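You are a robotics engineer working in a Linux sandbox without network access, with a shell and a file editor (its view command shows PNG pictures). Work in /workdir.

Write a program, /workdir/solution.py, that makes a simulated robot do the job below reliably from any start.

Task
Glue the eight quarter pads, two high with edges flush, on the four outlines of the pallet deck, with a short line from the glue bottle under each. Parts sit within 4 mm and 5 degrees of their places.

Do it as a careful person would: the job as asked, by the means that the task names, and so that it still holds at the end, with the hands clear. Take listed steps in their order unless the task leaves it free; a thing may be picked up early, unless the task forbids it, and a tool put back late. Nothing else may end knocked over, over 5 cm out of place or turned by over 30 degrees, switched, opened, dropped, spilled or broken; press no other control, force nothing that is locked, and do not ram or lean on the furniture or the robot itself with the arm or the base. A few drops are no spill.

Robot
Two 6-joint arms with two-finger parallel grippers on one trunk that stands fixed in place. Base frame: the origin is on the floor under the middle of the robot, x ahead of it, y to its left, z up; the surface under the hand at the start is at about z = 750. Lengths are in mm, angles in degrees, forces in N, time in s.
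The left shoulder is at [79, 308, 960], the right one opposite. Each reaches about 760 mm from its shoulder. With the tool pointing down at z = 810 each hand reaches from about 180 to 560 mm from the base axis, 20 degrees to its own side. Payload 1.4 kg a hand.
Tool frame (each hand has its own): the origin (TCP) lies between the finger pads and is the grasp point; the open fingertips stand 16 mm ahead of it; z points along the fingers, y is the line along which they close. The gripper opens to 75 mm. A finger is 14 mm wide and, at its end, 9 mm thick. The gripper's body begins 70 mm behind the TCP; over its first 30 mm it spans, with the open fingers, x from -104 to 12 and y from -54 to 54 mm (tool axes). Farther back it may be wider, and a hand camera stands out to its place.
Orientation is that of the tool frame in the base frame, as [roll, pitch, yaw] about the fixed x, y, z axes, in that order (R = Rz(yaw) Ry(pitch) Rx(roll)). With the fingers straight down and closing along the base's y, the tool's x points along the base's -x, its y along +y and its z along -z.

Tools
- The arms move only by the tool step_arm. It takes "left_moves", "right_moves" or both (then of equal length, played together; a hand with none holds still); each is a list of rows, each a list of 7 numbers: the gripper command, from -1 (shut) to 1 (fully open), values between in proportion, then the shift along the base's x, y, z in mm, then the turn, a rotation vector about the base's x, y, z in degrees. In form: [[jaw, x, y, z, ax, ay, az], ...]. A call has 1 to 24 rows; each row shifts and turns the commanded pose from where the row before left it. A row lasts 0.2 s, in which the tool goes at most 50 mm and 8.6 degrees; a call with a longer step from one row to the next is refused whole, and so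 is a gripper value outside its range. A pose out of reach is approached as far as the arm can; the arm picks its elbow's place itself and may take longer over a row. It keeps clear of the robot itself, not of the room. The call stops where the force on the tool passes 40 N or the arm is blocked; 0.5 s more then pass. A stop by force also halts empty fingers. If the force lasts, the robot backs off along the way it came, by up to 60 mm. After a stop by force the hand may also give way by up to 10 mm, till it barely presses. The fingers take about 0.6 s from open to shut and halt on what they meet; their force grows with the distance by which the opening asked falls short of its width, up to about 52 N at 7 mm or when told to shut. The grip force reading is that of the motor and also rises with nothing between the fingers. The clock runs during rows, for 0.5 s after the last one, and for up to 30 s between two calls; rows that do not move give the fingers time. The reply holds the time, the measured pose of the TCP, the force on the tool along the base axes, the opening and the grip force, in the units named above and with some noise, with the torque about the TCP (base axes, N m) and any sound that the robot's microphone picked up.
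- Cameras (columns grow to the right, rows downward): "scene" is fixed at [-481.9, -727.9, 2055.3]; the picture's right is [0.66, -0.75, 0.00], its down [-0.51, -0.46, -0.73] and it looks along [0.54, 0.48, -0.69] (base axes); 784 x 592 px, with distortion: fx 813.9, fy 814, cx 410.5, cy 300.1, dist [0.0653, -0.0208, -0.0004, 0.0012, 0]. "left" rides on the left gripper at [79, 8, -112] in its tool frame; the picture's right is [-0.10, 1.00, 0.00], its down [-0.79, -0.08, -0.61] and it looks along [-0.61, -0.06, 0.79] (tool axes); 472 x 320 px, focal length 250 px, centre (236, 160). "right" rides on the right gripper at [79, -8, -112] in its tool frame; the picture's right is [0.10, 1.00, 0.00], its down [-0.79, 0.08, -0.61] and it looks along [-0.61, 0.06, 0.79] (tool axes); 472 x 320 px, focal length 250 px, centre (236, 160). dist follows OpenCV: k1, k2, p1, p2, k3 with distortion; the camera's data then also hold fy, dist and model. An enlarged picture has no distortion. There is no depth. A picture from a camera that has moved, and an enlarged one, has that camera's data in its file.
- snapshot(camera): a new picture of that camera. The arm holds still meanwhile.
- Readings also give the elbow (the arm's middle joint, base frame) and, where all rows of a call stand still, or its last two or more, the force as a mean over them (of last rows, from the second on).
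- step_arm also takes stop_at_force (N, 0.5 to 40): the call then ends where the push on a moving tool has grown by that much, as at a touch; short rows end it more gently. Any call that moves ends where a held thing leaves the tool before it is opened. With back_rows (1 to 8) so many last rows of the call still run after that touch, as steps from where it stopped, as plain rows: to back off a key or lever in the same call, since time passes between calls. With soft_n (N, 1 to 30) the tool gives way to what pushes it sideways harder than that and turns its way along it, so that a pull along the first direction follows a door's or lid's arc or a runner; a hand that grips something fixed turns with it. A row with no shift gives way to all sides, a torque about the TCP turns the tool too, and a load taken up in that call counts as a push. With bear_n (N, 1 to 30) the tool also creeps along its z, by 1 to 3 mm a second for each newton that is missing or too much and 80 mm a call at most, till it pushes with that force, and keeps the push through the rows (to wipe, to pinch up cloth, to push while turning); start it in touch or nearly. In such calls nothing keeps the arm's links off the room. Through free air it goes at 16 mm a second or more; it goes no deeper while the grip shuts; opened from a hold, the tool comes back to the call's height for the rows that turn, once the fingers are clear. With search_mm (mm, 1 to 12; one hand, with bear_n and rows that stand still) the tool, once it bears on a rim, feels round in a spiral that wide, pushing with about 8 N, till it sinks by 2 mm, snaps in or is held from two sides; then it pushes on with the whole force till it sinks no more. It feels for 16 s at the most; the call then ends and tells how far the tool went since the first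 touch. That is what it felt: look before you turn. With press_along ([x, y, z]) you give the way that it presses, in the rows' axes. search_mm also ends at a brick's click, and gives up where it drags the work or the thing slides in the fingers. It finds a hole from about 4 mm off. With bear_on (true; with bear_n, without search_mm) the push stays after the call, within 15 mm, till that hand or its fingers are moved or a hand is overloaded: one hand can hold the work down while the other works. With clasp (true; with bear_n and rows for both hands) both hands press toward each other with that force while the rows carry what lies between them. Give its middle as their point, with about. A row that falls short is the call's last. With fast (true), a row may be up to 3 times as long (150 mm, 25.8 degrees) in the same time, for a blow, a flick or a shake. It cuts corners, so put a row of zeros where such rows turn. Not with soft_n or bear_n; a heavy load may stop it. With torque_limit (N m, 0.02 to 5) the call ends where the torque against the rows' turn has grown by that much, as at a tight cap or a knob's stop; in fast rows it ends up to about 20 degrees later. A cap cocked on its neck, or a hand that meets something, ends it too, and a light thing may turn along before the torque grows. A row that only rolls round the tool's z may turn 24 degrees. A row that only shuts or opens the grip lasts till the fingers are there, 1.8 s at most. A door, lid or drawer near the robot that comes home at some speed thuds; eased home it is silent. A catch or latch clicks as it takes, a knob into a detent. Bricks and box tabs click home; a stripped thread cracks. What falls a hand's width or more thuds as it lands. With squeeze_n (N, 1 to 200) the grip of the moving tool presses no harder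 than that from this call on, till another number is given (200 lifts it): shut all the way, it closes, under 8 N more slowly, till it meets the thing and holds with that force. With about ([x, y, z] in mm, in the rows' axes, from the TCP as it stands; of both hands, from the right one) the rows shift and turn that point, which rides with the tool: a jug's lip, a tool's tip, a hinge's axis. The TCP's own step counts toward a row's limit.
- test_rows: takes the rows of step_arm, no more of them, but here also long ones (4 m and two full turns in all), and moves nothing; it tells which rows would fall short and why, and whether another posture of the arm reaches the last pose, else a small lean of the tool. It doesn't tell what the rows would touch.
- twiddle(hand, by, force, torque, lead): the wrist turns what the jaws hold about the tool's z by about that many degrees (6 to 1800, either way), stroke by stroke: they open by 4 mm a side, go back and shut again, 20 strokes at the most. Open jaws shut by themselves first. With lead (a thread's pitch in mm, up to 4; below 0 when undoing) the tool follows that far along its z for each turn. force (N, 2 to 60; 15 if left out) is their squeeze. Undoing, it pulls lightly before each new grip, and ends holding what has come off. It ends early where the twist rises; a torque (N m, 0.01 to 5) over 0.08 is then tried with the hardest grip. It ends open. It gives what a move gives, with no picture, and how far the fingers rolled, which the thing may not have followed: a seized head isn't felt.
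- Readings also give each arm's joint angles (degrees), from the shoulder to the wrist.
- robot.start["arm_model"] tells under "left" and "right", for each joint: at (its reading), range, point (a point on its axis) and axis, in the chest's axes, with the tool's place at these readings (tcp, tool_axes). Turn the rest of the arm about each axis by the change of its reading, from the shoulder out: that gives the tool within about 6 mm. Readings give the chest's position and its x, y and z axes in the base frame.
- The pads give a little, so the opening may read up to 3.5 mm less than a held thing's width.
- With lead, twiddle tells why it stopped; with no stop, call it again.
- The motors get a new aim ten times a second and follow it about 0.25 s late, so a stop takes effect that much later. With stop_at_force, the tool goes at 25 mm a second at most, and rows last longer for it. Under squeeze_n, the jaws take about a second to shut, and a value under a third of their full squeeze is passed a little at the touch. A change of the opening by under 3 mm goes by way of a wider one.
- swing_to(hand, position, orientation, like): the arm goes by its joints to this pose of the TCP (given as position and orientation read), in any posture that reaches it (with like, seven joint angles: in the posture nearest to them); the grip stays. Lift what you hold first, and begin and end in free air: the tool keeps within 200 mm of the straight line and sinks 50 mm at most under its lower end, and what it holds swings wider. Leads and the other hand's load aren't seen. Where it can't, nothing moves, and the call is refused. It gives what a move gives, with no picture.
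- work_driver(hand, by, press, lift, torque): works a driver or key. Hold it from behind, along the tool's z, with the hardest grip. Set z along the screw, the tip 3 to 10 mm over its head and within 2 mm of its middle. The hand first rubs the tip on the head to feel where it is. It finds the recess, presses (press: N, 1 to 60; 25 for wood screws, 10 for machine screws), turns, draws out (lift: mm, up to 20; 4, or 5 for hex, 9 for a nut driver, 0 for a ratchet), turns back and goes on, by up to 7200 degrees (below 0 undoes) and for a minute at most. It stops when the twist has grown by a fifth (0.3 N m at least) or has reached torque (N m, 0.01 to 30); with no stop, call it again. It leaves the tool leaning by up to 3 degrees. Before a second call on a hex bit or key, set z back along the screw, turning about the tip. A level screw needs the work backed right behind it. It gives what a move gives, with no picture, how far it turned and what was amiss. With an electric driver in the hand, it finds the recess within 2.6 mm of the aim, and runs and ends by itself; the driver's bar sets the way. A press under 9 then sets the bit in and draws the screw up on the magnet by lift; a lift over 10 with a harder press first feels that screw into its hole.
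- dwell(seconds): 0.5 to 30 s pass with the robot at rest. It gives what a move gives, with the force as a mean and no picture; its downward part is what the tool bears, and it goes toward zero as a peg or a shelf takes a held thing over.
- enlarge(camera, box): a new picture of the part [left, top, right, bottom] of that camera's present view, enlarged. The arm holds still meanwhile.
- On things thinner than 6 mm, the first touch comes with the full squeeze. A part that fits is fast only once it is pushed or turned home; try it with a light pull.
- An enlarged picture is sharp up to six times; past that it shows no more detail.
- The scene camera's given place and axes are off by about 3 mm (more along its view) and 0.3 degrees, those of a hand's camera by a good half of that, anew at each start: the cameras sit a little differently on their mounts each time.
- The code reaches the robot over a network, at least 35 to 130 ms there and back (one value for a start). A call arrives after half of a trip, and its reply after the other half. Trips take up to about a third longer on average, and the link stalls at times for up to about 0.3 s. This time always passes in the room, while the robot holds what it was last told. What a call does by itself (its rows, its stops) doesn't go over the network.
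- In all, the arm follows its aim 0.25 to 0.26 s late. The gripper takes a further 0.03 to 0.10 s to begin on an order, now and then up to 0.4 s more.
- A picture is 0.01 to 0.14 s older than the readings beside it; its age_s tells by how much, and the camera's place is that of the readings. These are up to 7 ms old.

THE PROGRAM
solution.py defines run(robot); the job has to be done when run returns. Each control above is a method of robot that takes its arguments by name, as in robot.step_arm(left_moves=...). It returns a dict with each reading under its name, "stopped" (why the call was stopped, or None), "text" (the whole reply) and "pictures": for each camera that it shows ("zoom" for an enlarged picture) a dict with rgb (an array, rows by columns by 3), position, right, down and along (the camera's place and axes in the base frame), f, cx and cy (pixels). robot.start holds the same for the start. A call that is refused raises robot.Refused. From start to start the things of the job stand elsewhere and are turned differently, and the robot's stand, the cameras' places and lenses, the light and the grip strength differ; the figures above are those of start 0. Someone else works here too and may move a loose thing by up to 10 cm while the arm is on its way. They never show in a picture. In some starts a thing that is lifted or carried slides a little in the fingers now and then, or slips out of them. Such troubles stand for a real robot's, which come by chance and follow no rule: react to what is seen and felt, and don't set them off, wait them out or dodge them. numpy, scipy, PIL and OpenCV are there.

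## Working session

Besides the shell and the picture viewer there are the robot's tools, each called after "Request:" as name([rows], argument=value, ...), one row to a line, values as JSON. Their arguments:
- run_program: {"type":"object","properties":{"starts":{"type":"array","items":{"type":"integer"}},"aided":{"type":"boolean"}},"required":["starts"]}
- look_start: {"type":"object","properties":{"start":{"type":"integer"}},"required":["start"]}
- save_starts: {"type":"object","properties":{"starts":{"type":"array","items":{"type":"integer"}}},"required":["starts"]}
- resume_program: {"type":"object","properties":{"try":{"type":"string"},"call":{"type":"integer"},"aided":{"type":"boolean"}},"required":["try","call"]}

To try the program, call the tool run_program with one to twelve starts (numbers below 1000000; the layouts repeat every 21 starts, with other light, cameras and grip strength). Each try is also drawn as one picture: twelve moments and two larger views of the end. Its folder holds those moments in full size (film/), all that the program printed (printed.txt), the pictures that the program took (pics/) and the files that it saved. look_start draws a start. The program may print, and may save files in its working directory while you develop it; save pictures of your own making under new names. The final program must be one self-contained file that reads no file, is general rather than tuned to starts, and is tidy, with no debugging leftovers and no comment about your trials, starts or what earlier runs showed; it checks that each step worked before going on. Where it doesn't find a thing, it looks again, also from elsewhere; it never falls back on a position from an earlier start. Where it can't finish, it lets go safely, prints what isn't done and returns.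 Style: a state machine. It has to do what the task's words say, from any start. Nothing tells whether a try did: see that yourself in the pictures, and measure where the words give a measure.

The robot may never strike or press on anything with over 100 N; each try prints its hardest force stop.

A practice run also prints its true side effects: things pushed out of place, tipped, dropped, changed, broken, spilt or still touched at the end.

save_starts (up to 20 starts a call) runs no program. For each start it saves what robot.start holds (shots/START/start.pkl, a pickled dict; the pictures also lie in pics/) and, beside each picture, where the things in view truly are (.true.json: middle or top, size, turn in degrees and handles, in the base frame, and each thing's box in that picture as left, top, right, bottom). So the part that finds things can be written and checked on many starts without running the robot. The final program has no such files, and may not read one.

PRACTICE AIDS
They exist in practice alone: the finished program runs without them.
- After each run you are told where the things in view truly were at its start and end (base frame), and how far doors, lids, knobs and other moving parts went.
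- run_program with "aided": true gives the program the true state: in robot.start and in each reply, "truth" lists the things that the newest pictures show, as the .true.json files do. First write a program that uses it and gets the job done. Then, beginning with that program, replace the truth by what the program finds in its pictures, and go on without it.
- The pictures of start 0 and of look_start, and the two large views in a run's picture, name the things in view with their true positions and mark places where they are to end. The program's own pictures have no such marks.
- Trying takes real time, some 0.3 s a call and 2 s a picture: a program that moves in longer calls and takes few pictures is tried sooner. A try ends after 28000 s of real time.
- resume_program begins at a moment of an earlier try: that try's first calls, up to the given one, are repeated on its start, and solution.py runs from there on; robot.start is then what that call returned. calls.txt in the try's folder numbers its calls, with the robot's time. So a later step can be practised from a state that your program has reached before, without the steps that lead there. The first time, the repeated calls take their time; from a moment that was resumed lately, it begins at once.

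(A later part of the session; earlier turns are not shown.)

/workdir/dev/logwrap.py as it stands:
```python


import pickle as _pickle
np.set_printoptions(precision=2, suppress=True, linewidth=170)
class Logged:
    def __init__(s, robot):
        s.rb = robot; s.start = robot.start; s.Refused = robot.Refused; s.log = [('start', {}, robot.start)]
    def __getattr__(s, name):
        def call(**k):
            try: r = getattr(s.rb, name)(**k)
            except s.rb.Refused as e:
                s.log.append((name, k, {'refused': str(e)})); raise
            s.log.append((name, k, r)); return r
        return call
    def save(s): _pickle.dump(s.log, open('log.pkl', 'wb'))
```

```bash
cd /workdir; cat src/40_plan.py
```

```text
# ------------------------------------------------------------------------------- the bench, plans

PAD_OPENING = 68.0
PICK_HOVER, LAY_HOVER, BOTTLE_HOVER, GLUE_HOVER = 55.0, 45.0, 75.0, 22.0
BOTTLE_STANDOFF = 60.0
CAREFUL = 24.0           # an effort up to which a pick is a sure thing
BOTTLE_GRIP = 110.0      # the height of the grip above the bottle's tip
LINE = 56.0              # the length of a line of glue

# Ways to hold a pad, as the tool's pose in the pad's frame.
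GRIP_TILT, GRIP_BACK = combinations((0, -10, -20, 10, 20, 28, 35, 42), (0, -20, 12, 24, 34))
GRIPS = shift(-GRIP_BACK, 0.0, 6.0) @ pointing(GRIP_TILT)
GRIP_COST = 0.3 * np.abs(GRIP_TILT) + 0.012 * GRIP_TILT ** 2 + 0.015 * GRIP_BACK ** 2 + 20 * (GRIP_BACK < 0)
LAY_GRIPS = np.flatnonzero((GRIP_TILT <= 35) & (GRIP_BACK <= 24))     # the others only bring it nearer

# Where a fingertip can draw a pad along: at its sides (with their normals) or, pressing, on its top.
PULL_POINTS = np.array([*[(x, y * PAD[Y], 0, y) for x in (-36, -15, 0, 15, 36) for y in (-1, 1)],
                        *[(x * PAD[X], 0, x, 0) for x in (-1, 1)],
                        *[(x, y, 0, 0) for x in (-34, -12, 12, 34) for y in (-16, 0, 16)]])
DRAG = 0.55              # the share of a pressing fingertip's way that the pad follows
ENDS = turn(Z, np.array([0.0, 180.0]))     # a pad can be taken from either end

PAD_BALLS = np.array([(x, y, 0, 15) for x in (-38, -13, 13, 38) for y in (-14, 14)], float)
BOTTLE_BALLS = np.array([(0, 0, 9, 9), (0, 0, 24, 16), *[(0, 0, z, 23) for z in (45, 65, 85, 105, 125)]], float)


@dataclass(eq=False)
class Loose:
    """A pad on the bench."""
    pose: np.ndarray
    seen_from: float     # the distance at which its pose was measured
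    hits: int = 1
    failures: int = 0


@dataclass(eq=False)
class Spot:
    """An outline and what stands on it; poses are in the deck's frame."""
    place: np.ndarray
    pads: list
    glued_at: float = -np.inf
    drawn_at: float = None
    strokes: int = 0
    white: float = 0.0   # the area of glue seen on it

    def surface(self, layer=None):
        return raised(self.place, 2 * PAD[Z] * (len(self.pads) if layer is None else layer))


# A pad's move: `grip` is the tool in the pad's frame; it goes to `spot`, or else to `goal` on the bench.
Move = namedtuple("Move", "cost arm pad start grip goal spot")
Pull = namedtuple("Pull", "cost arm pad start end force result")
Gluing = namedtuple("Gluing", "cost arm grip take strokes")      # strokes: spot, start, end


def overlap(pad, other):
    return distance(apply(pad, [(-24, 0, 0), (0, 0, 0), (24, 0, 0)]), [Solid(other, PAD)]).min() < 12


def towed(pad, points, ways, step, count):
    """The poses that a pad passes, when it is drawn by these points of it along these ways."""
    x, y = points.T
    poses = [np.tile(pad, (len(points), 1, 1))]
    for _ in range(count):
        u, v = step * np.einsum("nij,ni->jn", poses[-1][:, :2, :2], ways)
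        spin = (x * v - y * u) / (32.0 ** 2 + x * x + y * y)
        poses.append(poses[-1] @ flat(u + spin * y, v - spin * x, 0.0, np.degrees(spin)))
    return np.array(poses)


def nearer_end(pad, like):
    """A pad's pose, taken from the end that makes it most like another."""
    return pad @ ENDS[int(pad[:3, X] @ like[:3, X] < 0)]


def ground(top):
    return block(np.eye(4), (-1000, 1500), (-1500, 1500), (0, top))


def held(balls, pose, weight, middle):
    return Load(np.c_[apply(pose, balls[:, :3]), balls[:, 3]], weight, apply(pose, [middle])[0])


def grip_efforts(arm, pads, grips, hover, solids):
    """The effort for each pad pose, end and grip, at the pad and above it."""
    tools = pads[..., None, None, :, :] @ ENDS[:, None] @ grips
    return np.maximum(*[arm.effort(raised(tools, height), PAD_OPENING, solids) for height in (0.0, hover)])


class Bench:
    """What is known of the things, and the plans that follow from it."""

    def __init__(self, deck, arms):
        self.deck, self.arms = deck, arms
        self.frame = levelled(deck, TABLE)
        self.spots = [Spot(shift(x, y), []) for x, y in OUTLINES]
        self.loose = []
        self.bottle = None
        self.card_end = 55.0
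        self.daring = CAREFUL     # the most effort that a pick may take

    # -- what stands in the way

    def surroundings(self):
        """The robot's shelf and what lines the work top: racks left, stock right, the card behind."""
        far = [x for x, y, _ in apply(inv(self.frame), [pad.pose[:3, 3] for pad in self.sure_pads()] or np.zeros((0, 3)))
               if x > -50 and y > 250]
        self.card_end = min([self.card_end, *[x - 90 for x in far]])
        return [SHELF,
                block(self.frame, (-1000, -435), (-130, 150), (0, 110)),
                block(self.frame, (-1000, -450), (105, 200), (0, 138)),
                block(self.frame, (485, 1200), (-60, 700), (0, 180)),
                block(self.frame @ shift(y=266.0) @ turn(X, -20.0), (-1000, self.card_end), (0, 200), (0, 290))]

    def jig(self):
        return Solid(raised(self.deck, -15.0), np.array([160.0, 114.0, 13.0]))

    def stacks(self, layers=0, but=None):
        heights = [(spot, max(len(spot.pads), layers)) for spot in self.spots if spot is not but]
        return [Solid(raised(self.deck @ spot.place, n * PAD[Z]), PAD * [1, 1, n]) for spot, n in heights if n]

    def holder(self, with_bottle=True):
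        if self.bottle is None:
            return []
        solids = [column(self.bottle, 30, TABLE, HOLDER_RIM), Solid(levelled(self.bottle, TABLE), np.array([0, 0, 8.0]), 46)]
        return solids + [column(self.bottle, BOTTLE_RADIUS, TABLE, HOLDER_FLOOR + BOTTLE_LENGTH)] * with_bottle

    def solids(self, but=None, layers=0, with_bottle=True):
        return (self.surroundings() + self.holder(with_bottle) + self.stacks(layers, but)
                + [Solid(pad.pose, PAD) for pad in self.loose if pad is not but])

    def airways(self, with_bottle=True):
        """The solids for a journey, which keeps above the loose pads wherever they may lie."""
        top = HOLDER_FLOOR + BOTTLE_LENGTH if self.bottle is None else TABLE + 2 * PAD[Z] + 5
        return self.surroundings() + self.holder(with_bottle) + self.stacks() + [ground(top)]

    # -- where the pads are

    def note(self, view, hidden=()):
        """Bring the loose pads up to date with a picture."""
        hidden = [*hidden, *[shape_of(solid) for solid in self.stacks() + self.holder()[2:]]]
        fresh = [pose for pose in find_pads(view, self.deck, hidden) if self.on_top(pose, 0.0)]
        mask, cardboard = view.without(hidden), view.cardboard()
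        for pad in list(self.loose):
            span = norm(pad.pose[:3, 3] - view.eye) ** 2 / (view.eye[Z] - TABLE)
            match = [k for k, pose in enumerate(fresh) if overlap(pose, pad.pose)]
            top = apply(pad.pose, np.c_[combinations((-38, 0, 38), (-16, 16)).T, [PAD[Z]] * 6])
            if match:
                pose = fresh.pop(match[0])
                pad.hits += 1
                if span < pad.seen_from or span < 500:
                    pad.pose, pad.seen_from = pose, span
            elif span < 900 and view.shows(top, mask).all() and view.sample(cardboard, view.pixels(top)).mean() < 0:
                self.loose.remove(pad)
        self.loose += [Loose(pose, norm(pose[:3, 3] - view.eye) ** 2 / (view.eye[Z] - TABLE)) for pose in fresh]

    def sight(self, view, spot, hidden=()):
        """The deck as a picture shows it round a spot, by its edges, its outlines and the pads laid so far."""
        def model(frame):
            groups = by_contrast(view, frame, flat_edges(view, frame, apply(local, points), normals, None, masks[0]))
            for other in self.spots:
                groups.append(outline_edges(view, frame, local @ other.place, masks[0]))
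                if other.pads:
                    edges = top_edges(view, frame, local @ other.pads[-1], masks[len(other.pads)])
                    groups.append(by_contrast(view, frame, edges)[0])
            return groups

        local, (points, normals) = inv(spot.place), rim(DECK, 5.0, 5.0)
        masks = [self.clear_above(view, layer, hidden) for layer in range(3)]
        fit = track(view, self.deck @ spot.place, model, (2.5, 2.5, 1.5, 0.3, 0.3, 0.5), (8, 5, 3, 2, 2))
        return fit.pose @ local if fit.found >= max(25, 0.45 * fit.shown) else None

    def clear_above(self, view, layer, hidden=()):
        """The part of a picture in which nothing stands before so many layers of pads."""
        taller = [Solid(self.deck @ pad, PAD + 0.5) for spot in self.spots for pad in spot.pads[layer:]]
        return view.without([*hidden, *map(shape_of, taller + self.holder()[2:])])

    def on_top(self, poses, margin):
        local = (inv(self.deck) @ poses)[..., :2, 3]
        low, high = np.array(BENCH).T
        return ((local > low + margin) & (local < high - margin)).all(-1)

    def sure_pads(self):
        return [pad for pad in self.loose if pad.hits > 1 or pad.seen_from < 350]

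    def openings(self):
        """The places still to be filled, as spot and layer, the lower layer first."""
        return [(spot, layer) for layer in (0, 1) for spot in self.spots if len(spot.pads) <= layer]

    # -- plans for the pads

    def lay_costs(self, spot, layer):
        """For each arm, end and level grip."""
        pad = raised(self.deck @ spot.surface(layer), PAD[Z])
        solids = self.solids(but=spot, layers=layer + 1)
        return np.array([grip_efforts(arm, pad, GRIPS[LAY_GRIPS], LAY_HOVER, solids) for arm in self.arms]) \
            + GRIP_COST[LAY_GRIPS]

    def pick_costs(self, poses, but, layers, grips=slice(None)):
        """For each arm, pose of the pad, end and grip."""
        solids = self.solids(but=but, layers=layers) + [self.jig()]
        costs = np.array([grip_efforts(arm, poses, GRIPS[grips], PICK_HOVER, solids) for arm in self.arms])
        return np.where(costs < self.daring, costs, np.inf)

    def matches(self):
        """The best moves that take pads straight to the places still to be filled: one list entry
        for each opening, None where no pad is handy."""
        openings, pads = self.openings(), self.sure_pads()
        picks = {layer: [self.pick_costs(pad.pose, pad, layer + 1, LAY_GRIPS) + 40 * pad.failures for pad in pads]
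                 for layer in {layer for _, layer in openings}}
        table = []
        for spot, layer in openings:
            lay = self.lay_costs(spot, layer)
            table.append([])
            for pad, pick in zip(pads, picks[layer]):
                total = pick.min(1) + lay.min(1)
                a, g = np.unravel_index(total.argmin(), total.shape)
                goal = raised(spot.surface(layer), PAD[Z]) @ ENDS[lay[a, :, g].argmin()]
                start = pad.pose @ ENDS[pick[a, :, g].argmin()]
                table[-1].append(Move(total[a, g], self.arms[a], pad, start, GRIPS[LAY_GRIPS[g]], goal, spot))
        costs = [[min(move.cost, 2e4 / (1 + layer)) for move in row] for row, (_, layer) in zip(table, openings)]
        moves = [None] * len(openings)
        for row, col in zip(*linear_sum_assignment(np.reshape(costs, (len(openings), len(pads))))):
            if np.isfinite(table[row][col].cost):
                moves[row] = table[row][col]
        return moves

    def free_places(self, but=None):
        """Poses on the bench with room for a pad and for the fingers round it."""
        x, y, yaw = combinations(*[np.arange(low + 25, high, 25.0) for low, high in BENCH], (0, 45, 90, 135))
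        places = self.deck @ flat(x, y, TABLE + PAD[Z] - DECK_TOP, yaw)
        edge = apply(places, rim(PAD, 25.0)[0] - [0, 0, 10])
        free = distance(edge, self.solids(but=but) + [self.jig()]).min(1) > 24
        return places[free & (apply(inv(self.deck), edge)[..., Y].min(1) > BENCH[Y][0])]

    def fetch(self, pad, spot, layer):
        """The best move of a pad to a place on the bench from which it can be laid on the spot."""
        picks = self.pick_costs(pad.pose, pad, 0) + GRIP_COST + 40 * pad.failures
        if not np.isfinite(picks.min()):
            return None
        places, lays = self.free_places(pad), self.lay_costs(spot, layer).min(1)
        best = np.unique(np.argsort(lays)[:, :3])
        onward = (self.pick_costs(places, pad, layer + 1, LAY_GRIPS[best]).min(2) + lays[:, None, best]).min((0, 2))
        places, onward = places[np.isfinite(onward)], onward[np.isfinite(onward)]
        moves, solids = [], self.solids(but=pad) + [self.jig()]
        for arm, pick in zip(self.arms, picks):
            for g in np.argsort(pick.min(0))[:6]:
                if np.isfinite(pick[:, g].min()) and len(places):
                    total = grip_efforts(arm, places, GRIPS[[g]], PICK_HOVER, solids)[..., 0] + pick[:, g].min()
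                    total += (onward + 0.02 * apart(places, pad.pose))[:, None]
                    k, end = np.unravel_index(total.argmin(), total.shape)
                    start = pad.pose @ ENDS[pick[:, g].argmin()]
                    moves.append(Move(total[k, end], arm, pad, start, GRIPS[g], places[k] @ ENDS[end], None))
        return cheapest(moves)

    def awkwardness(self, poses, pad):
        """How hard a pad would be to pick in each of these poses; where it can't be, how far out it lies."""
        outward = poses[:, :2, 3] - np.array([arm.chain.stand[:2, 3] for arm in self.arms])[:, None]
        reach = norm(outward, axis=-1)
        beyond = (reach - 130 * np.abs((outward * poses[:, :2, X]).sum(-1)) / reach).min(0)
        picks = (self.pick_costs(poses, pad, 0) + 0.3 * GRIP_COST).min((0, 2, 3))
        return np.minimum(picks, 60 + np.maximum(beyond - 470, 0))

    def pull(self, pad):
        """The best way to draw a pad along with the shut fingers, so that it gets easier to pick."""
        solids = self.solids(but=pad) + [self.jig()]
        k, angle = combinations(range(len(PULL_POINTS)), np.arange(0, 360, 22.5))
        points, normals = np.split(PULL_POINTS[k.astype(int)], 2, 1)
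        hooked, local = normals.any(1), turn(Z, angle)[:, :2, X]
        ways = local @ pad.pose[:2, :2].T
        poses, lengths = towed(pad.pose, points, ways, 12.0, 6), 12.0 * np.arange(7)[:, None]
        gaps = distance(apply(poses, rim(PAD, 20.0)[0] - [0, 0, 10]), solids).min(-1)
        facing = np.einsum("snij,nj,ni->sn", poses[..., :2, :2], normals, ways) < -0.75
        ahead = ((PAD[:2] - points * np.sign(local)) / (np.abs(local) + 1e-6)).min(1)
        fine = (gaps >= np.minimum(10, gaps[0] - 1)) & self.on_top(poses, 25.0)
        fine &= np.where(hooked, facing, lengths * (1 / DRAG - 1) < ahead - 24)
        steps, cases = np.nonzero(np.logical_and.accumulate(fine) & (lengths > 0))
        nearer = np.min([apart(poses[steps, cases], arm.chain.stand) - apart(pad.pose, arm.chain.stand) for arm in self.arms], 0)
        keep = (nearer < 5) & ((steps % 2 == 0) | (steps < 4))
        steps, cases = steps[keep], cases[keep]
        gain = self.awkwardness(pad.pose[None], pad) - self.awkwardness(poses[steps, cases], pad) if len(steps) else steps
        pulls = []
        for n in np.argsort(-gain - 15 * hooked[cases]):
            case, hook = cases[n], hooked[cases[n]]
            if gain[n] < 4 or len(pulls) > 8:
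                continue
            lean, tilt, spin = combinations((0, -15, 15), (0, 15, 30, 40, 48, 55), (0, -85, 85, -105, 105))
            standoff = np.outer(14 + 0.003 * tilt ** 2, normals[case])
            tips = apply(pad.pose, np.c_[points[case] + standoff, PAD[Z] + (-3 + 0 * tilt if hook else 0.12 * tilt)])
            stroke = shift(*ways[case] * (12.0 * steps[n] + 6 if hook else 12.0 * steps[n] / DRAG))
            for arm in self.arms:
                outward = heading(tips - arm.chain.stand[:3, 3]) + lean
                start = flat(*tips.T, outward) @ pointing(tilt) @ turn(Z, spin) @ shift(z=-FINGERTIP)
                cost = 0.1 * tilt + 40 * pad.failures - gain[n] - 15 * hook
                cost += np.max([arm.effort(pose, 0.0, solids + [ground(TABLE)])
                                for pose in (start, stroke @ start, raised(start, 30.0))], 0)
                best = cost.argmin()
                if np.isfinite(cost[best]):
                    pulls.append(Pull(cost[best], arm, pad, start[best], stroke @ start[best], 3.0 * (not hook), poses[steps[n], case]))
        return cheapest(pulls)

    def next_task(self, wet):
        """What to do next, given the spots with wet glue: a Move, a Pull, a Gluing or nothing."""
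        for self.daring in (CAREFUL, np.inf):
            moves = dict(zip(self.openings(), self.matches()))
            next_up = {spot: move for (spot, layer), move in moves.items() if layer == len(spot.pads)}
            ready = [next_up[spot] for spot in wet if next_up.get(spot)]
            if ready:
                return ready[0]
            due = {spot: move for spot, move in next_up.items() if not spot.pads} or next_up
            task = self.preparation(due, [move.pad for move in moves.values() if move])
            task = task or self.gluing([spot for spot, move in due.items() if move])
            if task:
                return task
        return None

    def preparation(self, due, promised):
        """A move or a pull that makes a pad handy for one of the due spots (spot: move) that lack one."""
        lacking = [spot for spot, move in due.items() if not move and np.isfinite(self.lay_costs(spot, len(spot.pads)).min())]
        idle = [pad for pad in self.sure_pads() if pad not in promised and pad.failures < 3]
        for spot in lacking:
            move = cheapest([self.fetch(pad, spot, len(spot.pads)) for pad in idle])
            if move:
                return move
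        far = [pad for pad in idle if not np.isfinite(self.pick_costs(pad.pose, pad, 0).min())]
        return cheapest([self.pull(pad) for pad in far]) if lacking else None

    def putting_aside(self, arm, grip):
        """The best place on the bench for the pad that an arm holds."""
        places = self.free_places()
        cost = grip_efforts(arm, places, grip[None], PICK_HOVER, self.solids() + [self.jig()])[..., 0]
        cost += 0.05 * apart(places, arm.pose)[:, None]
        k, end = np.unravel_index(cost.argmin(), cost.shape)
        return cheapest([Move(cost[k, end], arm, None, None, grip, places[k] @ ENDS[end], None)])

    # -- plans for the glue

    def gluing(self, spots):
        """The best way to take the bottle and draw a line on as many of these spots as one grip allows."""
        if self.bottle is None or not spots:
            return None
        headings = turn(Z, np.arange(0, 360, 10.0))
        solids = self.solids(with_bottle=False)
        plans = []
        for arm, tilt in product(self.arms, (30, 40, 50, 60)):
            grip = shift(z=BOTTLE_GRIP) @ pointing(tilt)

            def best_heading(tips, standoffs=0.0):
                tools = tips[:, None] @ headings @ grip @ shift(z=standoffs)
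                twisted = np.abs(arm.chain.inverse(tools[0])[:, 4:] - [90, 0]) @ [0.3, 0.1]
                cost = arm.effort(tools, OPEN, solids).max(0) + twisted
                return cost.min(), headings[cost.argmin()]

            tip = shift(*self.bottle[:3, 3])
            cost, facing = best_heading(raised(tip, np.array([0, BOTTLE_HOVER, 0])), [[0], [0], [-BOTTLE_STANDOFF]])
            strokes = []
            for spot in spots:
                lane = (0, 10, -10)[spot.strokes % 3]
                ends = self.deck @ spot.surface() @ shift(np.array([-LINE, LINE]) / 2, lane)
                ends = shift(*ends[np.argsort(-apart(ends, arm.chain.stand)), :3, 3].T)
                effort, way = best_heading(np.concatenate([ends, raised(ends, GLUE_HOVER)]))
                cost += min(effort, 1000)
                if np.isfinite(effort):
                    strokes.append((spot, *(ends @ way)))
            if strokes:
                plans.append(Gluing(cost + 0.5 * abs(tilt - 42), arm, grip, tip @ facing, strokes))
        return cheapest(plans)

    # -- places to look from

    def viewpoints(self, arm, target, spans, tilts=(-15, 0, 15, 30)):
        """Tool poses that put a point in the free part of the picture, their joint angles and effort."""
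        bearing, tilt, span = combinations(np.arange(0, 360, 15), tilts, spans)
        poses = flat(*target[:3, 3], bearing) @ pointing(tilt) @ shift(0.42 * span - 79, 0.0, 112 - 0.91 * span)
        cost = arm.effort(raised(poses, -15.0), OPEN, self.airways()) + arm.effort(poses, OPEN, self.airways())
        sight = np.linspace(target[:3, 3] + [0, 0, 35], apply(poses, [(79, 0, -112)])[:, 0], 12)
        keep = (cost < 40) & (distance(sight, [SHELF] + self.holder()[2:]).min(0) > 10)
        return poses[keep], arm.chain.inverse(poses[keep]), (cost + 0.1 * span + 0.3 * np.abs(tilt))[keep]


def cheapest(plans):
    return min((plan for plan in plans if plan and np.isfinite(plan.cost)), key=lambda plan: plan.cost, default=None)
```

```bash
cd /workdir; cat src/50_job.py; ls src dev; cat src/x_run.py dev/x_run.py 2>/dev/null; cat dev/build.sh
```

```text
# --------------------------------------------------------------------------------------- the job

WET = 210.0          # seconds for which a line of glue is trusted to be wet
SETTING = 7.0        # seconds for which a laid pad is held still
LOW_HOVER = 6.0
DEAR = 70.0          # a move that costs more than this is worth preparing for
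LOOKOUTS = ((-290, -30), (-290, 190), (-70, 210), (290, 200), (290, -30))    # in the deck's frame
MOST_STEPS, MOST_TROUBLES, MOST_SURVEYS = 220, 25, 3


class Job:
    """The state machine. Each state is a method that returns the next state, or None at the end."""

    def __init__(self, robot):
        self.arms = [Arm(robot, "left"), Arm(robot, "right")]
        self.arm = self.arms[0]      # the one at work
        self.bench = None
        self.sightings = []
        self.task = None             # the Move, Pull or Gluing under way
        self.holding = None          # "pad" or "bottle"
        self.in_hand = None          # the held thing's pose in the tool frame
        self.lookouts_used = []
        self.surveys = 0

    def run(self):
        state, troubles = self.find_deck, 0
        for _ in range(MOST_STEPS):
            try:
                state = state()
            except Trouble as trouble:
                print(f"{state.__name__}: {trouble}")
                troubles += 1
                state = self.recover if troubles < MOST_TROUBLES else None
            if state is None:
                break
        self.withdraw()

    # -- helpers

    @property
    def now(self):
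        return max(arm.reply["time_s"] for arm in self.arms)

    def airways(self):
        return self.bench.airways(self.holding != "bottle") if self.bench else [SHELF, ground(930.0)]

    def park(self, arm):
        if norm(arm.pose[:3, 3] - arm.rest[:3, 3]) > 40:
            arm.travel(arm.rest, self.airways())

    def use(self, arm):
        """Put an arm to work, with the other one out of its way."""
        for other in self.arms:
            if other is not arm:
                self.park(other)
        self.arm = arm
        return arm

    def look_at(self, target, arms=None, spans=(270, 330, 400, 480), afresh=False):
        """A picture of a place by the handiest arm; `afresh`, from where none was taken yet."""
        choices = []
        for arm in arms or self.bench.arms:
            poses, joints, cost = self.bench.viewpoints(arm, target, spans)
            cost = cost + 0.06 * norm(joints - arm.q, axis=1) + 8 * (arm is not self.arm)
            for used in self.lookouts_used if afresh else ():
                cost += 40 * np.exp(-norm(step_between(poses, used[None]) * [1, 1, 1, 2, 2, 2], axis=1) / 90)
            choices += [(c, arm, pose) for c, pose in zip(cost, poses)]
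        if not choices:
            raise Trouble("no place to look from")
        _, arm, pose = min(choices, key=lambda choice: choice[0])
        self.lookouts_used.append(pose)
        self.use(arm).travel(pose, self.airways())
        return arm.look()

    def add_sighting(self, view, guesses):
        """Calibrate with one more picture of the bare deck; returns its pose, or None if it isn't seen."""
        for guess in guesses:
            fit = fit_deck(view, guess)
            if fit:
                seen = inv(view.camera) @ fit.pose
                self.sightings.append(Sighting(self.arm, view.reading, self.arm.rising, seen, inv(fit.information)))
                return calibrate(self.arms, self.sightings, self.bench.deck if self.bench else levelled(fit.pose, DECK_TOP))
        return None

    def take_hold(self, thing, pose):
        """Shut the fingers on a pad or the bottle, which is at that pose."""
        arm = self.arm
        width, squeeze = (2 * PAD[Y], 30.0) if thing == "pad" else (2 * BOTTLE_RADIUS, 200.0)
        arm.grip(0.0, squeeze)
        if not width - 5 < arm.opening < width + 2.5:
            raise Trouble(f"the fingers shut to {arm.opening:.0f} mm, not on the {thing}")
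        self.holding = thing
        self.set_in_hand(inv(arm.pose) @ pose)

    def set_in_hand(self, pose):
        self.in_hand = pose
        self.arm.load = held(PAD_BALLS, pose, 0.2, (0, 0, 0)) if self.holding == "pad" else held(BOTTLE_BALLS, pose, 1.7, (0, 0, 80))

    def check_hold(self, first=False):
        """Look at what the fingers hold and measure how it sits; it can slide between them."""
        arm = self.arm
        view = arm.look()
        if arm.opening < 35:
            raise Trouble(f"the {self.holding} has left the fingers")
        across = (3.0, 2.0) if first else (0.2, 0.2)
        spread = (5, across[0], 4, across[1], 5, across[1])
        guess = view.tool @ self.in_hand
        if self.holding == "pad":
            fit = fit_near_pad(view, guess, spread) or fit_near_pad(view, guess, spread, (30, 20, 12, 6, 4, 2.5, 2))
        else:
            fit = fit_bottle(view, guess, (*spread[:5], 0), (12, 8, 5, 3, 2.5), 0.5)
        if not fit:
            raise Trouble(f"can't make out the {self.holding} in the fingers")
        self.set_in_hand(inv(view.tool) @ fit.pose)
        return view

    def held_shape(self, view):
        return shape_of(Solid(view.tool @ self.in_hand, PAD + 1))

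    def tool_for(self, pose):
        """The tool's pose that puts the held thing at that pose."""
        return pose @ inv(self.in_hand)

    def let_go(self, opening):
        self.arm.grip(opening)
        self.holding = self.in_hand = self.arm.load = None
        if self.arm.opening < opening - 6:
            raise Trouble("the fingers don't open")

    def is_wet(self, spot):
        return self.now - spot.glued_at < WET

    # -- states: getting to know the bench

    def find_deck(self):
        for bearing, tilt, arm in product((-25.0, 25.0, -65.0), (-2.0, -22.0), self.arms):
            pose = arm.motors.stand @ turn(Z, bearing * arm.side) @ shift(290.0, 0.0, 130.0) @ pointing(tilt)
            self.use(arm).travel(pose, self.airways())
            view = arm.look()
            deck = self.add_sighting(view, deck_candidates(view))
            if deck is not None:
                self.bench = Bench(deck, [arm for arm in self.arms if apart(arm.motors.stand, deck) < 670])
                return self.calibrate
        print("The pallet deck is nowhere to be seen.")
        return None

    def calibrate(self):
        bench = self.bench
        for arm in sorted(bench.arms, key=lambda arm: arm is not self.arm):
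            poses, joints, _ = bench.viewpoints(arm, bench.deck, (310, 350, 400))
            tried = [arm.q]
            while len(poses) and sum(s.arm is arm for s in self.sightings) < 7 and len(tried) < 12:
                best = np.min([norm((joints - q) * [1, 1, 1, 1, 1, 0.5], axis=1) for q in tried], 0).argmax()
                tried.append(joints[best])
                self.use(arm).travel(poses[best], self.airways())
                view = arm.look()
                deck = self.add_sighting(view, [bench.deck, *deck_candidates(view)[:1]])
                bench.deck = bench.deck if deck is None else deck
        arms = [arm for arm in bench.arms if sum(s.arm is arm for s in self.sightings) >= 3]
        if not arms:
            self.bench, self.sightings = None, []
            raise Trouble("the deck was seen too seldom")
        self.bench = Bench(bench.deck, arms)
        return self.survey

    def survey(self):
        bench = self.bench
        self.surveys += 1
        targets = [bench.frame @ shift(x, y, 2 * PAD[Z]) for x, y in LOOKOUTS]
        if bench.bottle is None:
            targets.insert(0, bench.frame @ shift(0.0, 130.0, 100.0))
        while targets and not self.all_found():
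            view = self.look_at(targets.pop(0), spans=(330, 400, 480), afresh=self.surveys > 1)
            if bench.bottle is None:
                fit = find_bottle(view, bench.deck)
                bench.bottle = fit and shift(*fit.pose[:2, 3], HOLDER_FLOOR)
            bench.note(view)
            targets.sort(key=lambda target: apart(target, self.arm.pose))
        for pad in [pad for pad in bench.loose if pad not in bench.sure_pads()]:
            bench.note(self.look_at(raised(pad.pose, PAD[Z]), afresh=True))
        bench.loose = bench.sure_pads()
        return self.plan

    def all_found(self):
        return self.bench.bottle is not None and len(self.bench.sure_pads()) >= len(self.bench.openings())

    # -- states: choosing what to do

    def plan(self):
        bench = self.bench
        openings = bench.openings()
        if not openings:
            return None
        if not self.all_found() and self.surveys < MOST_SURVEYS:
            return self.survey
        moves = dict(zip(openings, bench.matches()))
        next_up = {spot: move for (spot, layer), move in moves.items() if layer == len(spot.pads)}
        wet = [move for spot, move in next_up.items() if move and self.is_wet(spot)]
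        if wet:
            self.task = min(wet, key=lambda move: move.spot.glued_at + 100 * (move.arm is not self.arm))
            return self.pick
        for layer in (0, 1):
            due = {spot: move for spot, move in next_up.items() if len(spot.pads) == layer}
            self.task = bench.preparation(due, [move.pad for move in moves.values() if move])
            if self.task:
                return self.pull if isinstance(self.task, Pull) else self.pick
            self.task = bench.bottle is not None and bench.gluing([spot for spot, move in due.items() if move])
            if self.task:
                return self.take_bottle
        return None

    # -- states: the pads

    def pull(self):
        bench, pad = self.bench, self.task.pad
        bench.note(self.look_at(raised(pad.pose, PAD[Z]), [self.task.arm]))
        pull = bench.pull(pad) if pad in bench.loose else None
        if not pull:
            pad.failures += 1
            return self.plan
        arm, before = self.use(pull.arm), pad.pose
        arm.jaw = 0.0
        arm.travel(raised(pull.start, 30.0), self.airways())
        arm.settle(raised(pull.start, 30.0), 2.0)
        press = dict(push=(0, 0, -pull.force), at=(0, 0, FINGERTIP))
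        arm.line(pull.start, speed=8.0, **press)
        arm.line(pull.end, speed=6.0, **press)
        arm.line(pull.end @ shift(z=-10.0) if pull.force else pull.end, raised(pull.end, 40.0))
        arm.jaw = OPEN
        pad.pose, pad.seen_from = shift(*(pull.end - pull.start)[:3, 3] / 2) @ pad.pose, np.inf
        bench.note(self.look_at(raised(pad.pose, PAD[Z]), [arm]))
        if pad in bench.loose and apart(pad.pose, before) < 5:
            pad.failures += 1
        return self.plan

    def pick(self):
        bench, move = self.bench, self.task
        arm, pad, start = self.use(move.arm), move.pad, move.start
        arm.jaw = PAD_OPENING
        arm.travel(raised(start @ move.grip, PICK_HOVER), self.airways())
        view = arm.look()
        fit = fit_pad(view, start, reaches=(20, 12, 8, 5, 3, 2.5))
        bench.note(view)
        if not fit or apart(fit.pose, start) > 15:
            pad.hits, pad.seen_from = (pad.hits, pad.seen_from) if fit else (0, np.inf)
            return self.plan
        if pad not in bench.loose:
            bench.loose.append(pad)
        pad.pose = start = levelled(fit.pose, fit.pose[Z, 3])
        goal = start @ move.grip
        pad.failures += 1
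        if not np.isfinite(arm.effort(goal[None], PAD_OPENING - 4, bench.solids(but=pad))[0]):
            return self.plan
        arm.line(raised(goal, 32.0))
        arm.settle(raised(goal, 32.0), 2.0)
        arm.line(goal, speed=12.0)
        if arm.pose[Z, 3] > goal[Z, 3] + 8:
            raise Trouble("the fingers don't get down beside the pad")
        arm.settle(goal, 1.5)
        self.take_hold("pad", start)
        bench.loose.remove(pad)
        arm.line(raised(goal, PICK_HOVER))
        self.check_hold(first=True)
        self.surveys = 0
        return self.lay if move.spot else self.set_down

    def set_down(self):
        arm, bench, goal = self.arm, self.bench, self.task.goal
        arm.travel(raised(self.tool_for(goal), PICK_HOVER), self.airways())
        view = self.check_hold()
        bench.note(view, [self.held_shape(view)])
        if distance(apply(goal, rim(PAD, 20.0)[0]), bench.solids()).min() < 6:
            raise Trouble("the place for the pad is taken")
        arm.line(raised(self.tool_for(goal), LOW_HOVER))
        arm.line(raised(self.tool_for(goal), -1.0), speed=5.0, push=(0, 0, -1))
        pad = Loose(levelled(arm.pose @ self.in_hand, goal[Z, 3]), 400.0, 2)
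        self.let_go(PAD_OPENING)
        bench.loose.append(pad)
        arm.line(raised(arm.pose, PICK_HOVER))
        bench.note(arm.look())
        return self.plan

    def lay(self):
        arm, bench, spot, goal = self.arm, self.bench, self.task.spot, self.task.goal
        if spot.pads:
            goal = goal @ twist(0.5 * untwist(inv(goal) @ nearer_end(raised(spot.pads[-1], 2 * PAD[Z]), goal)) * [1, 1, 0, 0, 0, 1])
        deck, bias = bench.deck, np.zeros(6)

        def measure_error():
            nonlocal deck
            view = self.check_hold()
            seen = bench.sight(view, deck, spot, [self.held_shape(view)])
            if seen is None:
                raise Trouble("the deck isn't where it was")
            deck = seen
            return untwist(inv(deck @ goal) @ view.tool @ self.in_hand) * [1, 1, 1, 0, 0, 1]

        def aim(height):
            return raised(self.tool_for(deck @ goal @ twist(bias)), height)

        arm.travel(aim(LAY_HOVER), self.airways())
        measure_error()
        for _ in range(4):
            for _ in range(4):
                arm.line(aim(LOW_HOVER), speed=12.0)
                arm.settle(aim(LOW_HOVER), 0.7)
                if norm((measure_error() - bias)[[0, 1, 5]]) < 1.0:
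                    break
            arm.line(aim(-1.0), speed=4.0, push=(0, 0, -3))
            error = measure_error()
            if norm(error[:2]) < 1.7 and abs(error[5]) < 2 and error[Z] < 2:
                break
            bias -= 0.7 * error * [1, 1, 0, 0, 0, 1]
            arm.line(raised(arm.pose, LOW_HOVER + 3), speed=12.0)
        else:
            raise Trouble("the pad doesn't come down on its place")
        arm.wait(SETTING)
        arm.line(arm.pose, speed=4.0, push=(0, 0, -0.5))
        laid = goal @ twist(error * [1, 1, 0, 0, 0, 1])
        self.let_go(PAD_OPENING)
        spot.glued_at, spot.strokes, spot.white = -np.inf, 0, 0
        arm.line(raised(arm.pose, PICK_HOVER))
        view = arm.look()
        seen = bench.sight(view, deck, spot, [shape_of(Solid(deck @ laid, PAD + 2))])
        fit = fit_near_pad(view, (deck if seen is None else seen) @ laid, (3, 3, 0.5, 0.2, 0.2, 3))
        spot.pads.append(laid)
        return self.plan

    # -- states: the glue

    def take_bottle(self):
        bench, plan = self.bench, self.task
        arm, standoff = self.use(plan.arm), plan.grip @ shift(z=-BOTTLE_STANDOFF)
        arm.jaw = OPEN
        arm.travel(plan.take @ standoff, self.airways())
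        fit = fit_bottle(arm.look(), plan.take, reaches=(20, 12, 8, 5, 3, 2.5), share=0.6)
        if not fit:
            bench.bottle = None
            raise Trouble("the bottle isn't where it was")
        take = flat(*fit.pose[:2, 3], HOLDER_FLOOR, heading(plan.take[:3, X]))
        bench.bottle = take
        arm.line(take @ standoff, take @ plan.grip, speed=14.0)
        arm.settle(take @ plan.grip)
        self.take_hold("bottle", take)
        arm.line(raised(arm.pose, BOTTLE_HOVER), speed=10.0)
        self.check_hold(first=True)
        return self.draw_lines

    def draw_lines(self):
        arm, plan = self.arm, self.task

        def tool(tip, height):
            pose = raised(tip, height) @ plan.grip
            return shift(*(raised(tip, height) - pose @ self.in_hand)[:3, 3]) @ pose

        for spot, start, end in plan.strokes:
            arm.travel(tool(start, GLUE_HOVER), self.airways())
            self.check_hold()
            arm.line(tool(start, 5.0), speed=10.0)
            arm.settle(tool(start, 5.0), 1.5)
            press = dict(push=(0, 0, -2.5), at=self.in_hand[:3, 3])
            spot.strokes += 1
            spot.drawn_at = self.now
            arm.line(tool(start, -2.0), tool(end, -2.0), speed=3.5, **press)
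            arm.line(tool(end, GLUE_HOVER), speed=10.0)
        return self.return_bottle

    def return_bottle(self):
        arm, home = self.arm, self.bench.bottle
        arm.travel(raised(self.tool_for(home), BOTTLE_HOVER), self.airways())
        self.check_hold()
        arm.settle(raised(self.tool_for(home), BOTTLE_HOVER))
        arm.line(raised(self.tool_for(home), 40.0), speed=10.0)
        arm.settle(raised(self.tool_for(home), 40.0))
        arm.line(self.tool_for(home), speed=7.0, push=(0, 0, -1.5))
        if (arm.pose @ self.in_hand)[Z, 3] > HOLDER_FLOOR + 7:
            raise Trouble("the bottle doesn't go down into its holder")
        self.let_go(OPEN)
        arm.line(arm.pose @ shift(z=-BOTTLE_STANDOFF), speed=14.0)
        if not fit_bottle(arm.look(), home, (6, 6, 3, 3, 3, 0), (12, 8, 5, 3, 2.5), 0.6):
            self.bench.bottle = None
            raise Trouble("the bottle doesn't stand in its holder")
        return self.inspect_glue

    def inspect_glue(self):
        bench = self.bench
        unchecked = [spot for spot in bench.spots if spot.drawn_at]
        for attempt in range(4):
            if unchecked:
                middle = shift(*np.mean([(bench.deck @ spot.surface())[:3, 3] for spot in unchecked], 0))
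                view = self.look_at(middle, afresh=attempt > 0)
                deck = bench.sight(view, bench.deck, unchecked[0])
                for spot in list(unchecked) if deck is not None else ():
                    taller = [Solid(deck @ pad, PAD) for other in bench.spots for pad in other.pads[len(spot.pads):]]
                    mask = view.without(map(shape_of, taller + bench.holder()[2:]))
                    if view.shows(apply(deck @ spot.surface(), rim((38, 18), 8.0)[0]), mask).all():
                        white = glue_on(view, deck @ spot.surface())
                        if (white - spot.white > 1).sum() >= 30:
                            spot.glued_at = spot.drawn_at
                        spot.white, spot.drawn_at = white, None
                        unchecked.remove(spot)
        return self.plan

    # -- states: after trouble, and at the end

    def recover(self):
        arm = self.arm
        arm.wait(0.5)
        if self.holding and arm.opening < 35:
            self.holding = self.in_hand = arm.load = None
        if not self.holding:
            arm.grip(max(arm.jaw, PAD_OPENING))
        arm.line(raised(arm.pose, float(np.clip(900 - arm.pose[Z, 3], 10, 60))), speed=10.0)
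        if not self.bench:
            return self.find_deck
        if self.holding == "bottle":
            return self.return_bottle
        if self.holding == "pad":
            self.task = self.bench.putting_aside(arm, inv(self.in_hand))
            return self.set_down if self.task else None
        return self.plan

    def withdraw(self):
        try:
            for arm in sorted(self.arms, key=lambda arm: arm is not self.arm):
                self.park(arm)
            self.arm.wait(15)
        except Trouble as trouble:
            print(f"withdraw: {trouble}")
        left = len(self.bench.openings()) if self.bench else 8
        print(f"Not done: {left} of the eight pads aren't glued on." if left else "All eight pads are glued on.")


def run(robot):
    Job(robot).run()
dev:
__pycache__
an1.pkl
an1.py
an2.py
an3.py
an4.py
an5.py
build.sh
cal.pkl
ed.py
job.py
layouts.py
lib0.py
logwrap.py
reach.py
rect.py
t_cal.py
t_deck0.py
t_det.py
t_det2.py
t_plan.py
t_sight.py
util.py
views.pkl
vis0.py
x_collect.py
x_probe.py
x_run.py
x_steps.py

src:
10_base.py
20_vision.py
30_arm.py
40_plan.py
50_job.py
import sys as _sys, time as _time
_TR=[]
def _trace(cls,name,show):
    f=getattr(cls,name)
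    def g(*a,**k):
        r=f(*a,**k);show(r,*a,**k);return r
    g.__name__=name;setattr(cls,name,g)
def _say(*a): _TR.append(f'{_J.now:6.1f} #{len(_RB.log)-1} '+' '.join(str(x) for x in a))
def _wrap(name):
    f=getattr(Job,name)
    def g(s):
        t=s.task
        _say('==',name,s.arm.hand if not t else t.arm.hand, *( [t.start[:2,3].round(),'grip',untwist(inv(pointing(0))@t.grip).round(),'->',(s.bench.spots.index(t.spot) if t.spot else t.goal[:2,3].round()),round(t.cost)] if name=='pick' else [t.pad.pose[:2,3].round(),t.force,(t.end-t.start)[:3,3].round()] if name=='pull' else []))
        try: r=f(s)
        except Trouble as e: _say('!! trouble',e);raise
        if name=='survey': _say('pads',[(*p.pose[:2,3].round().astype(int).tolist(),p.hits) for p in s.bench.loose],'bottle',s.bench.bottle is not None and s.bench.bottle[:2,3])
        if name=='calibrate': _say('deck',untwist(s.bench.deck),len(s.sightings))
        if name=='lay': _say('laid',untwist(inv(t.spot.place)@nearer_end(t.spot.pads[-1],t.spot.place)))
        return r
    g.__name__=name;setattr(Job,name,g)
for _n in [n for n in 'find_deck calibrate survey pull pick set_down lay take_bottle draw_lines return_bottle inspect_glue recover'.split() if hasattr(Job,n)]: _wrap(_n)
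_trace(Job,'check_hold',lambda r,s,**k:_say('  hand',untwist(s.in_hand@s.task.grip) if s.task else '',round(s.arm.opening,1)))
def _sight(r,b,view,deck,spot,*a,**k):
    e=''
    if r is not None and _J.holding=='pad': e=untwist(inv(r@_J.task.goal)@view.tool@_J.in_hand)
    _say('  sight',None if r is None else untwist(inv(deck@spot.place)@r@spot.place),_LF[0].found,_LF[0].shown,'err',e)
_LF=[None]
_trace(Bench,'sight',_sight)
_tk=track
def track(*a,**k):
    _LF[0]=_tk(*a,**k);return _LF[0]
_go=glue_on
def glue_on(*a):
    r=_go(*a);_say('  glue',(r>1).sum(),r.sum());return r
_lk=Arm.look
_VS={}
def _look(s):
    v=_lk(s);_VS[len(_RB.log)-1]=dict(hand=s.hand,camera=v.camera,tool=v.tool,in_hand=_J.in_hand,holding=_J.holding,opening=s.opening,deck=_J.bench and _J.bench.deck,pads=_J.bench and [list(x.pads) for x in _J.bench.spots],bottle=_J.bench and _J.bench.bottle);return v
Arm.look=_look
def run(robot):
    global _J,_RB
    _RB=Logged(robot);_J=Job(_RB)
    try: (globals().get('main') or Job.run)(_J)
    finally:
        _RB.save();open('trace.txt','w').write('\n'.join(_TR)+'\n');_pickle.dump(_VS,open('views.pkl','wb'));print('cpu',round(_time.process_time()))
#!/bin/bash
# build.sh: job.py from the parts; build.sh X.py: solution.py = job + dev wrapper X; build.sh final: pure
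cd /workdir; cat src/[0-9]*.py > dev/job.py
if [ "$1" = final ]; then cp dev/job.py solution.py
elif [ -n "$1" ]; then cat dev/job.py dev/logwrap.py dev/$1 > solution.py; fi
```

```bash
cd /workdir; cat dev/logwrap.py dev/util.py dev/ed.py dev/t_plan.py dev/x_steps.py; cat dev/layouts.py | head -60; ls runs shots
```

```text
import pickle as _pickle
np.set_printoptions(precision=2, suppress=True, linewidth=170)
class Logged:
    def __init__(s, robot):
        s.rb = robot; s.start = robot.start; s.Refused = robot.Refused; s.log = [('start', {}, robot.start)]
    def __getattr__(s, name):
        def call(**k):
            try: r = getattr(s.rb, name)(**k)
            except s.rb.Refused as e:
                s.log.append((name, k, {'refused': str(e)})); raise
            s.log.append((name, k, r)); return r
        return call
    def save(s): _pickle.dump(s.log, open('log.pkl', 'wb'))
import pickle,time,sys,glob,numpy as np,cv2,layouts
sys.path.insert(0,'/workdir/tmp');from mont import mont
import job
from job import *
np.set_printoptions(precision=2,suppress=True,linewidth=170)
def log(run): return pickle.load(open(glob.glob(f'/workdir/runs/{run}*/log.pkl')[0],'rb'))
def snaps(L): return [(i,k['camera'],r['pictures'][k['camera']]) for i,(n,k,r) in enumerate(L) if n=='snapshot']
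def bgr(p,t=''):
    im=np.clip(p['rgb'] if isinstance(p,dict) else p.rgb,0,255).astype(np.uint8)[...,::-1].copy();cv2.putText(im,str(t),(3,12),0,.45,(0,255,255));return im
def show(ims,cols=3,sc=1):
    m=mont(ims,cols);cv2.imwrite('/workdir/tmp/m.png',cv2.resize(m,None,fx=sc,fy=sc,interpolation=cv2.INTER_AREA))
def dots(im,v,P,c=(0,255,0)):
    for u in v.pixels(P).reshape(-1,2): cv2.circle(im,(int(u[0]*16),int(u[1]*16)),8,c,-1,cv2.LINE_8,4)
class Fake:
    def __init__(s,L): s.start=L[0][2];s.L=L
    def snapshot(s,camera): return s.L[s.i][2]
def view_at(arm,L,i):
    arm.robot.i=i;arm.reply=[x[2] for x in L[:i] if 'time_s' in x[2]][-1];return arm.look()
def rpose(r,h):
    p=shift(*r[f'{h}_position']);p[:3,:3]=Rotation.from_euler('xyz',r[f'{h}_orientation'],degrees=True).as_matrix();return p
def joints(L,h):
    "per step_arm call of hand h: index, aims per row (joint), reading after"
    c=Chain(1 if h=='left' else -1);aim=rpose(L[0][2],h);out=[]
    for i,(n,k,r) in enumerate(L):
        if n=='step_arm' and f'{h}_moves' in k and 'text' in r:
            A=[]
            for row in k[f'{h}_moves']:
                t=twist([0,0,0,*row[4:]])@aim;t[:3,3]=aim[:3,3]+row[1:4];aim=t;A.append(aim)
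            out.append((i,c.inverse(np.array(A)),c.inverse(rpose(r,h)),r))
            if r['stopped'] or 'out of reach' in r['text']: aim=rpose(r,h)
    return out
def views(run): return pickle.load(open(glob.glob(f'/workdir/runs/{run}*/views.pkl')[0],'rb'))
def view_of(L,VS,i):
    d=VS[i];body=shape_of(block(np.eye(4),(-104,12),(-54,54),(-100,-70)))
    v=View(L[i][2]['pictures'][d['hand']],d['camera'],[apply(d['tool'],p) for p in (finger(-1,d['opening']),finger(1,d['opening']),body)]+[shape_of(SHELF)]);v.tool=d['tool'];v.d=d;return v
def plot(series,t='',w=600,h=120):
    im=np.full((h,w,3),255,np.uint8);lo=min(np.min(s) for s in series);hi=max(np.max(s) for s in series)+1e-6
    for s,c in zip(series,((200,0,0),(0,0,220),(0,150,0))):
        P=np.c_[np.linspace(4,w-4,len(s)),h-5-(np.array(s)-lo)/(hi-lo)*(h-10)].astype(np.int32);cv2.polylines(im,[P],False,c,1)
        for p in P: cv2.circle(im,tuple(map(int,p)),1,c,-1)
    cv2.putText(im,f'{t} {lo:.1f}..{hi:.1f}',(w//2-40,12),0,.42,(0,0,0));im[-1]=0;return im
def sub(path,a,b):
    path='/workdir/'+path;s=open(path).read();assert a in s,(path,a);open(path,'w').write(s.replace(a,b,1))
def between(path,a,b,new):
    "replace from the start of a up to (not including) b"
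    path='/workdir/'+path;s=open(path).read();i=s.index(a);j=s.index(b,i+1) if b else len(s);open(path,'w').write(s[:i]+new+s[j:])
B,V,A,P,J=['src/'+n for n in ('10_base.py','20_vision.py','30_arm.py','40_plan.py','50_job.py')]
from util import *
class RB: start=pickle.load(open('../shots/0/start.pkl','rb'))
def gname(g):
    k=np.abs(GRIPS-g).sum((1,2)).argmin();return f'{GRIP_TILT[k]:.0f}/{GRIP_BACK[k]:.0f}'
for s in map(int,sys.argv[1:]) if sys.argv[1:] else range(21):
    D=layouts.deck(s);arms=[a for a in (Arm(RB,'left'),Arm(RB,'right')) if apart(a.chain.stand,D)<670]
    b=Bench(D,arms);b.bottle=D@shift(90,180,-5);b.loose=[Loose(p,100,3) for p in layouts.pads(s)];o=[];t0=time.process_time();wet=[];tm=0
    for it in range(40):
        if not b.openings(): break
        t=time.process_time();f=b.next_task(wet);tm=max(tm,time.process_time()-t);d='!' if b.daring>100 else ''
        if not f: o.append('STUCK'+str([p.pose[:2,3].round() for p in b.loose]));break
        if isinstance(f,Gluing): wet=[x[0] for x in f.strokes];o.append(f'{d}G{f.arm.hand[0]}{len(wet)}')
        elif isinstance(f,Pull):
            o.append(f'{d}{"P" if f.force else "H"}{f.arm.hand[0]}{f.pad.pose[:2,3].round().astype(int)}{apart(f.result,f.pad.pose):.0f}mm{abs(untwist(inv(f.result)@f.pad.pose)[5]):.0f}d');f.pad.pose=f.result
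        elif f.spot: o.append(f'{d}{f.arm.hand[0]}{gname(f.grip)}:{f.cost:.0f}');f.spot.pads.append(f.goal);wet.remove(f.spot);b.loose.remove(f.pad)
        else: o.append(f'{d}F{f.arm.hand[0]}{f.pad.pose[:2,3].round().astype(int)}{gname(f.grip)}');f.pad.pose=f.goal
    print(s,' '.join(o),f'| {tm:.1f} {time.process_time()-t0:.0f}s',flush=True)
def run(robot):
    rb=Logged(robot)
    try:
        a=Arm(rb,'right');sol=[SHELF,ground(790)]
        for r,tilt in ((510,0),(360,0)):
            a.travel(a.motors.stand@turn(Z,10)@shift(r,0,-120)@pointing(tilt),sol)
            for _ in range(3): a.wait(.5)
            for ax,n,d in ((2,14,-1.5),(2,14,1.5),(0,10,-1.5),(0,10,1.5),(1,6,1),(1,6,-1)):
                for k in range(n):
                    st=np.zeros((5,6));st[0,ax]=d;a.send(st)
            for d in (-12,24,-24):
                st=np.zeros((1,6));st[0,2]=d;a.send(st)
                for _ in range(4): a.wait(.5)
    finally: rb.save()
from lib0 import *
D={8:(465,20,-90),10:(465,70,-90),11:(415,70,-90),12:(465,70,-90),20:(415,170,-90)}
def deck(s):
    s%=21
    d=[] if s in D else [x for x in truth(s) if 'deck' in x['name']]
    x,y,a=D[s] if s in D else (*d[0]['centre'][:2],d[0]['yaw'])
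    return T(rz(a),[x,y,773])
P20=[(339,-94,-92),(312,532,152),(420,-105,-95),(332,405,-90),(514,-92,-105),(594,214,90),(713,-81,-136),(495,466,169)]
def pads(s):
    if s%21==20: return [T(rz(a),[x,y,765]) for x,y,a in P20]
    return [T(rz(x['yaw']),x['centre']) for x in truth(s%21) if x['name']=='quarter pad']
runs:
002_start1
003_start1
004_start1
005_start1
005_start14
006_start1
007_start1
008_start1
009_start1
010_start1
011_start1
012_start1
013_start0
013_start17
013_start20
013_start9
014_start9
015_start1
016_start1

shots:
0
1
10
11
12
13
14
15
16
17
18
19
2
3
4
5
6
7
8
9
```

Request:
look_start(start=1)

```text
time_s: 0.0
left_position: [287.3, 420.9, 973.6]
left_orientation: [179.4, -0.6, -179.7]
left_force: [-0.8, 0.2, 1.0]
left_moment: [-0.03, -0.01, 0.03]
left_gripper_width: 74.9
left_grip_force: 0.0
left_joint angles: [-23.6, 5.7, 0.0, 100.2, 74.4, 90.7, -23.3]
left_elbow: [100.5, 318.6, 1224.1]
right_position: [292.5, -162.1, 975.6]
right_orientation: [179.4, 0.3, -179.9]
right_force: [-0.1, -0.5, 0.5]
right_moment: [-0.01, 0.01, -0.02]
right_gripper_width: 75.1
right_grip_force: 0.1
right_joint angles: [26.3, 7.5, 0.0, 97.6, 74.4, 89.6, 26.2]
right_elbow: [106.5, -275.5, 1222.0]
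chest position: [-0.0, 0.1, 960.0]
chest axes: [[1.0, 0.0, 0.0], [0.0, 1.0, 0.0], [0.0, 0.0, 1.0]]
pictures: runs/017_start1/pics/000_scene.png, runs/017_start1/pics/000_right.png, runs/017_start1/pics/000_left.png
```

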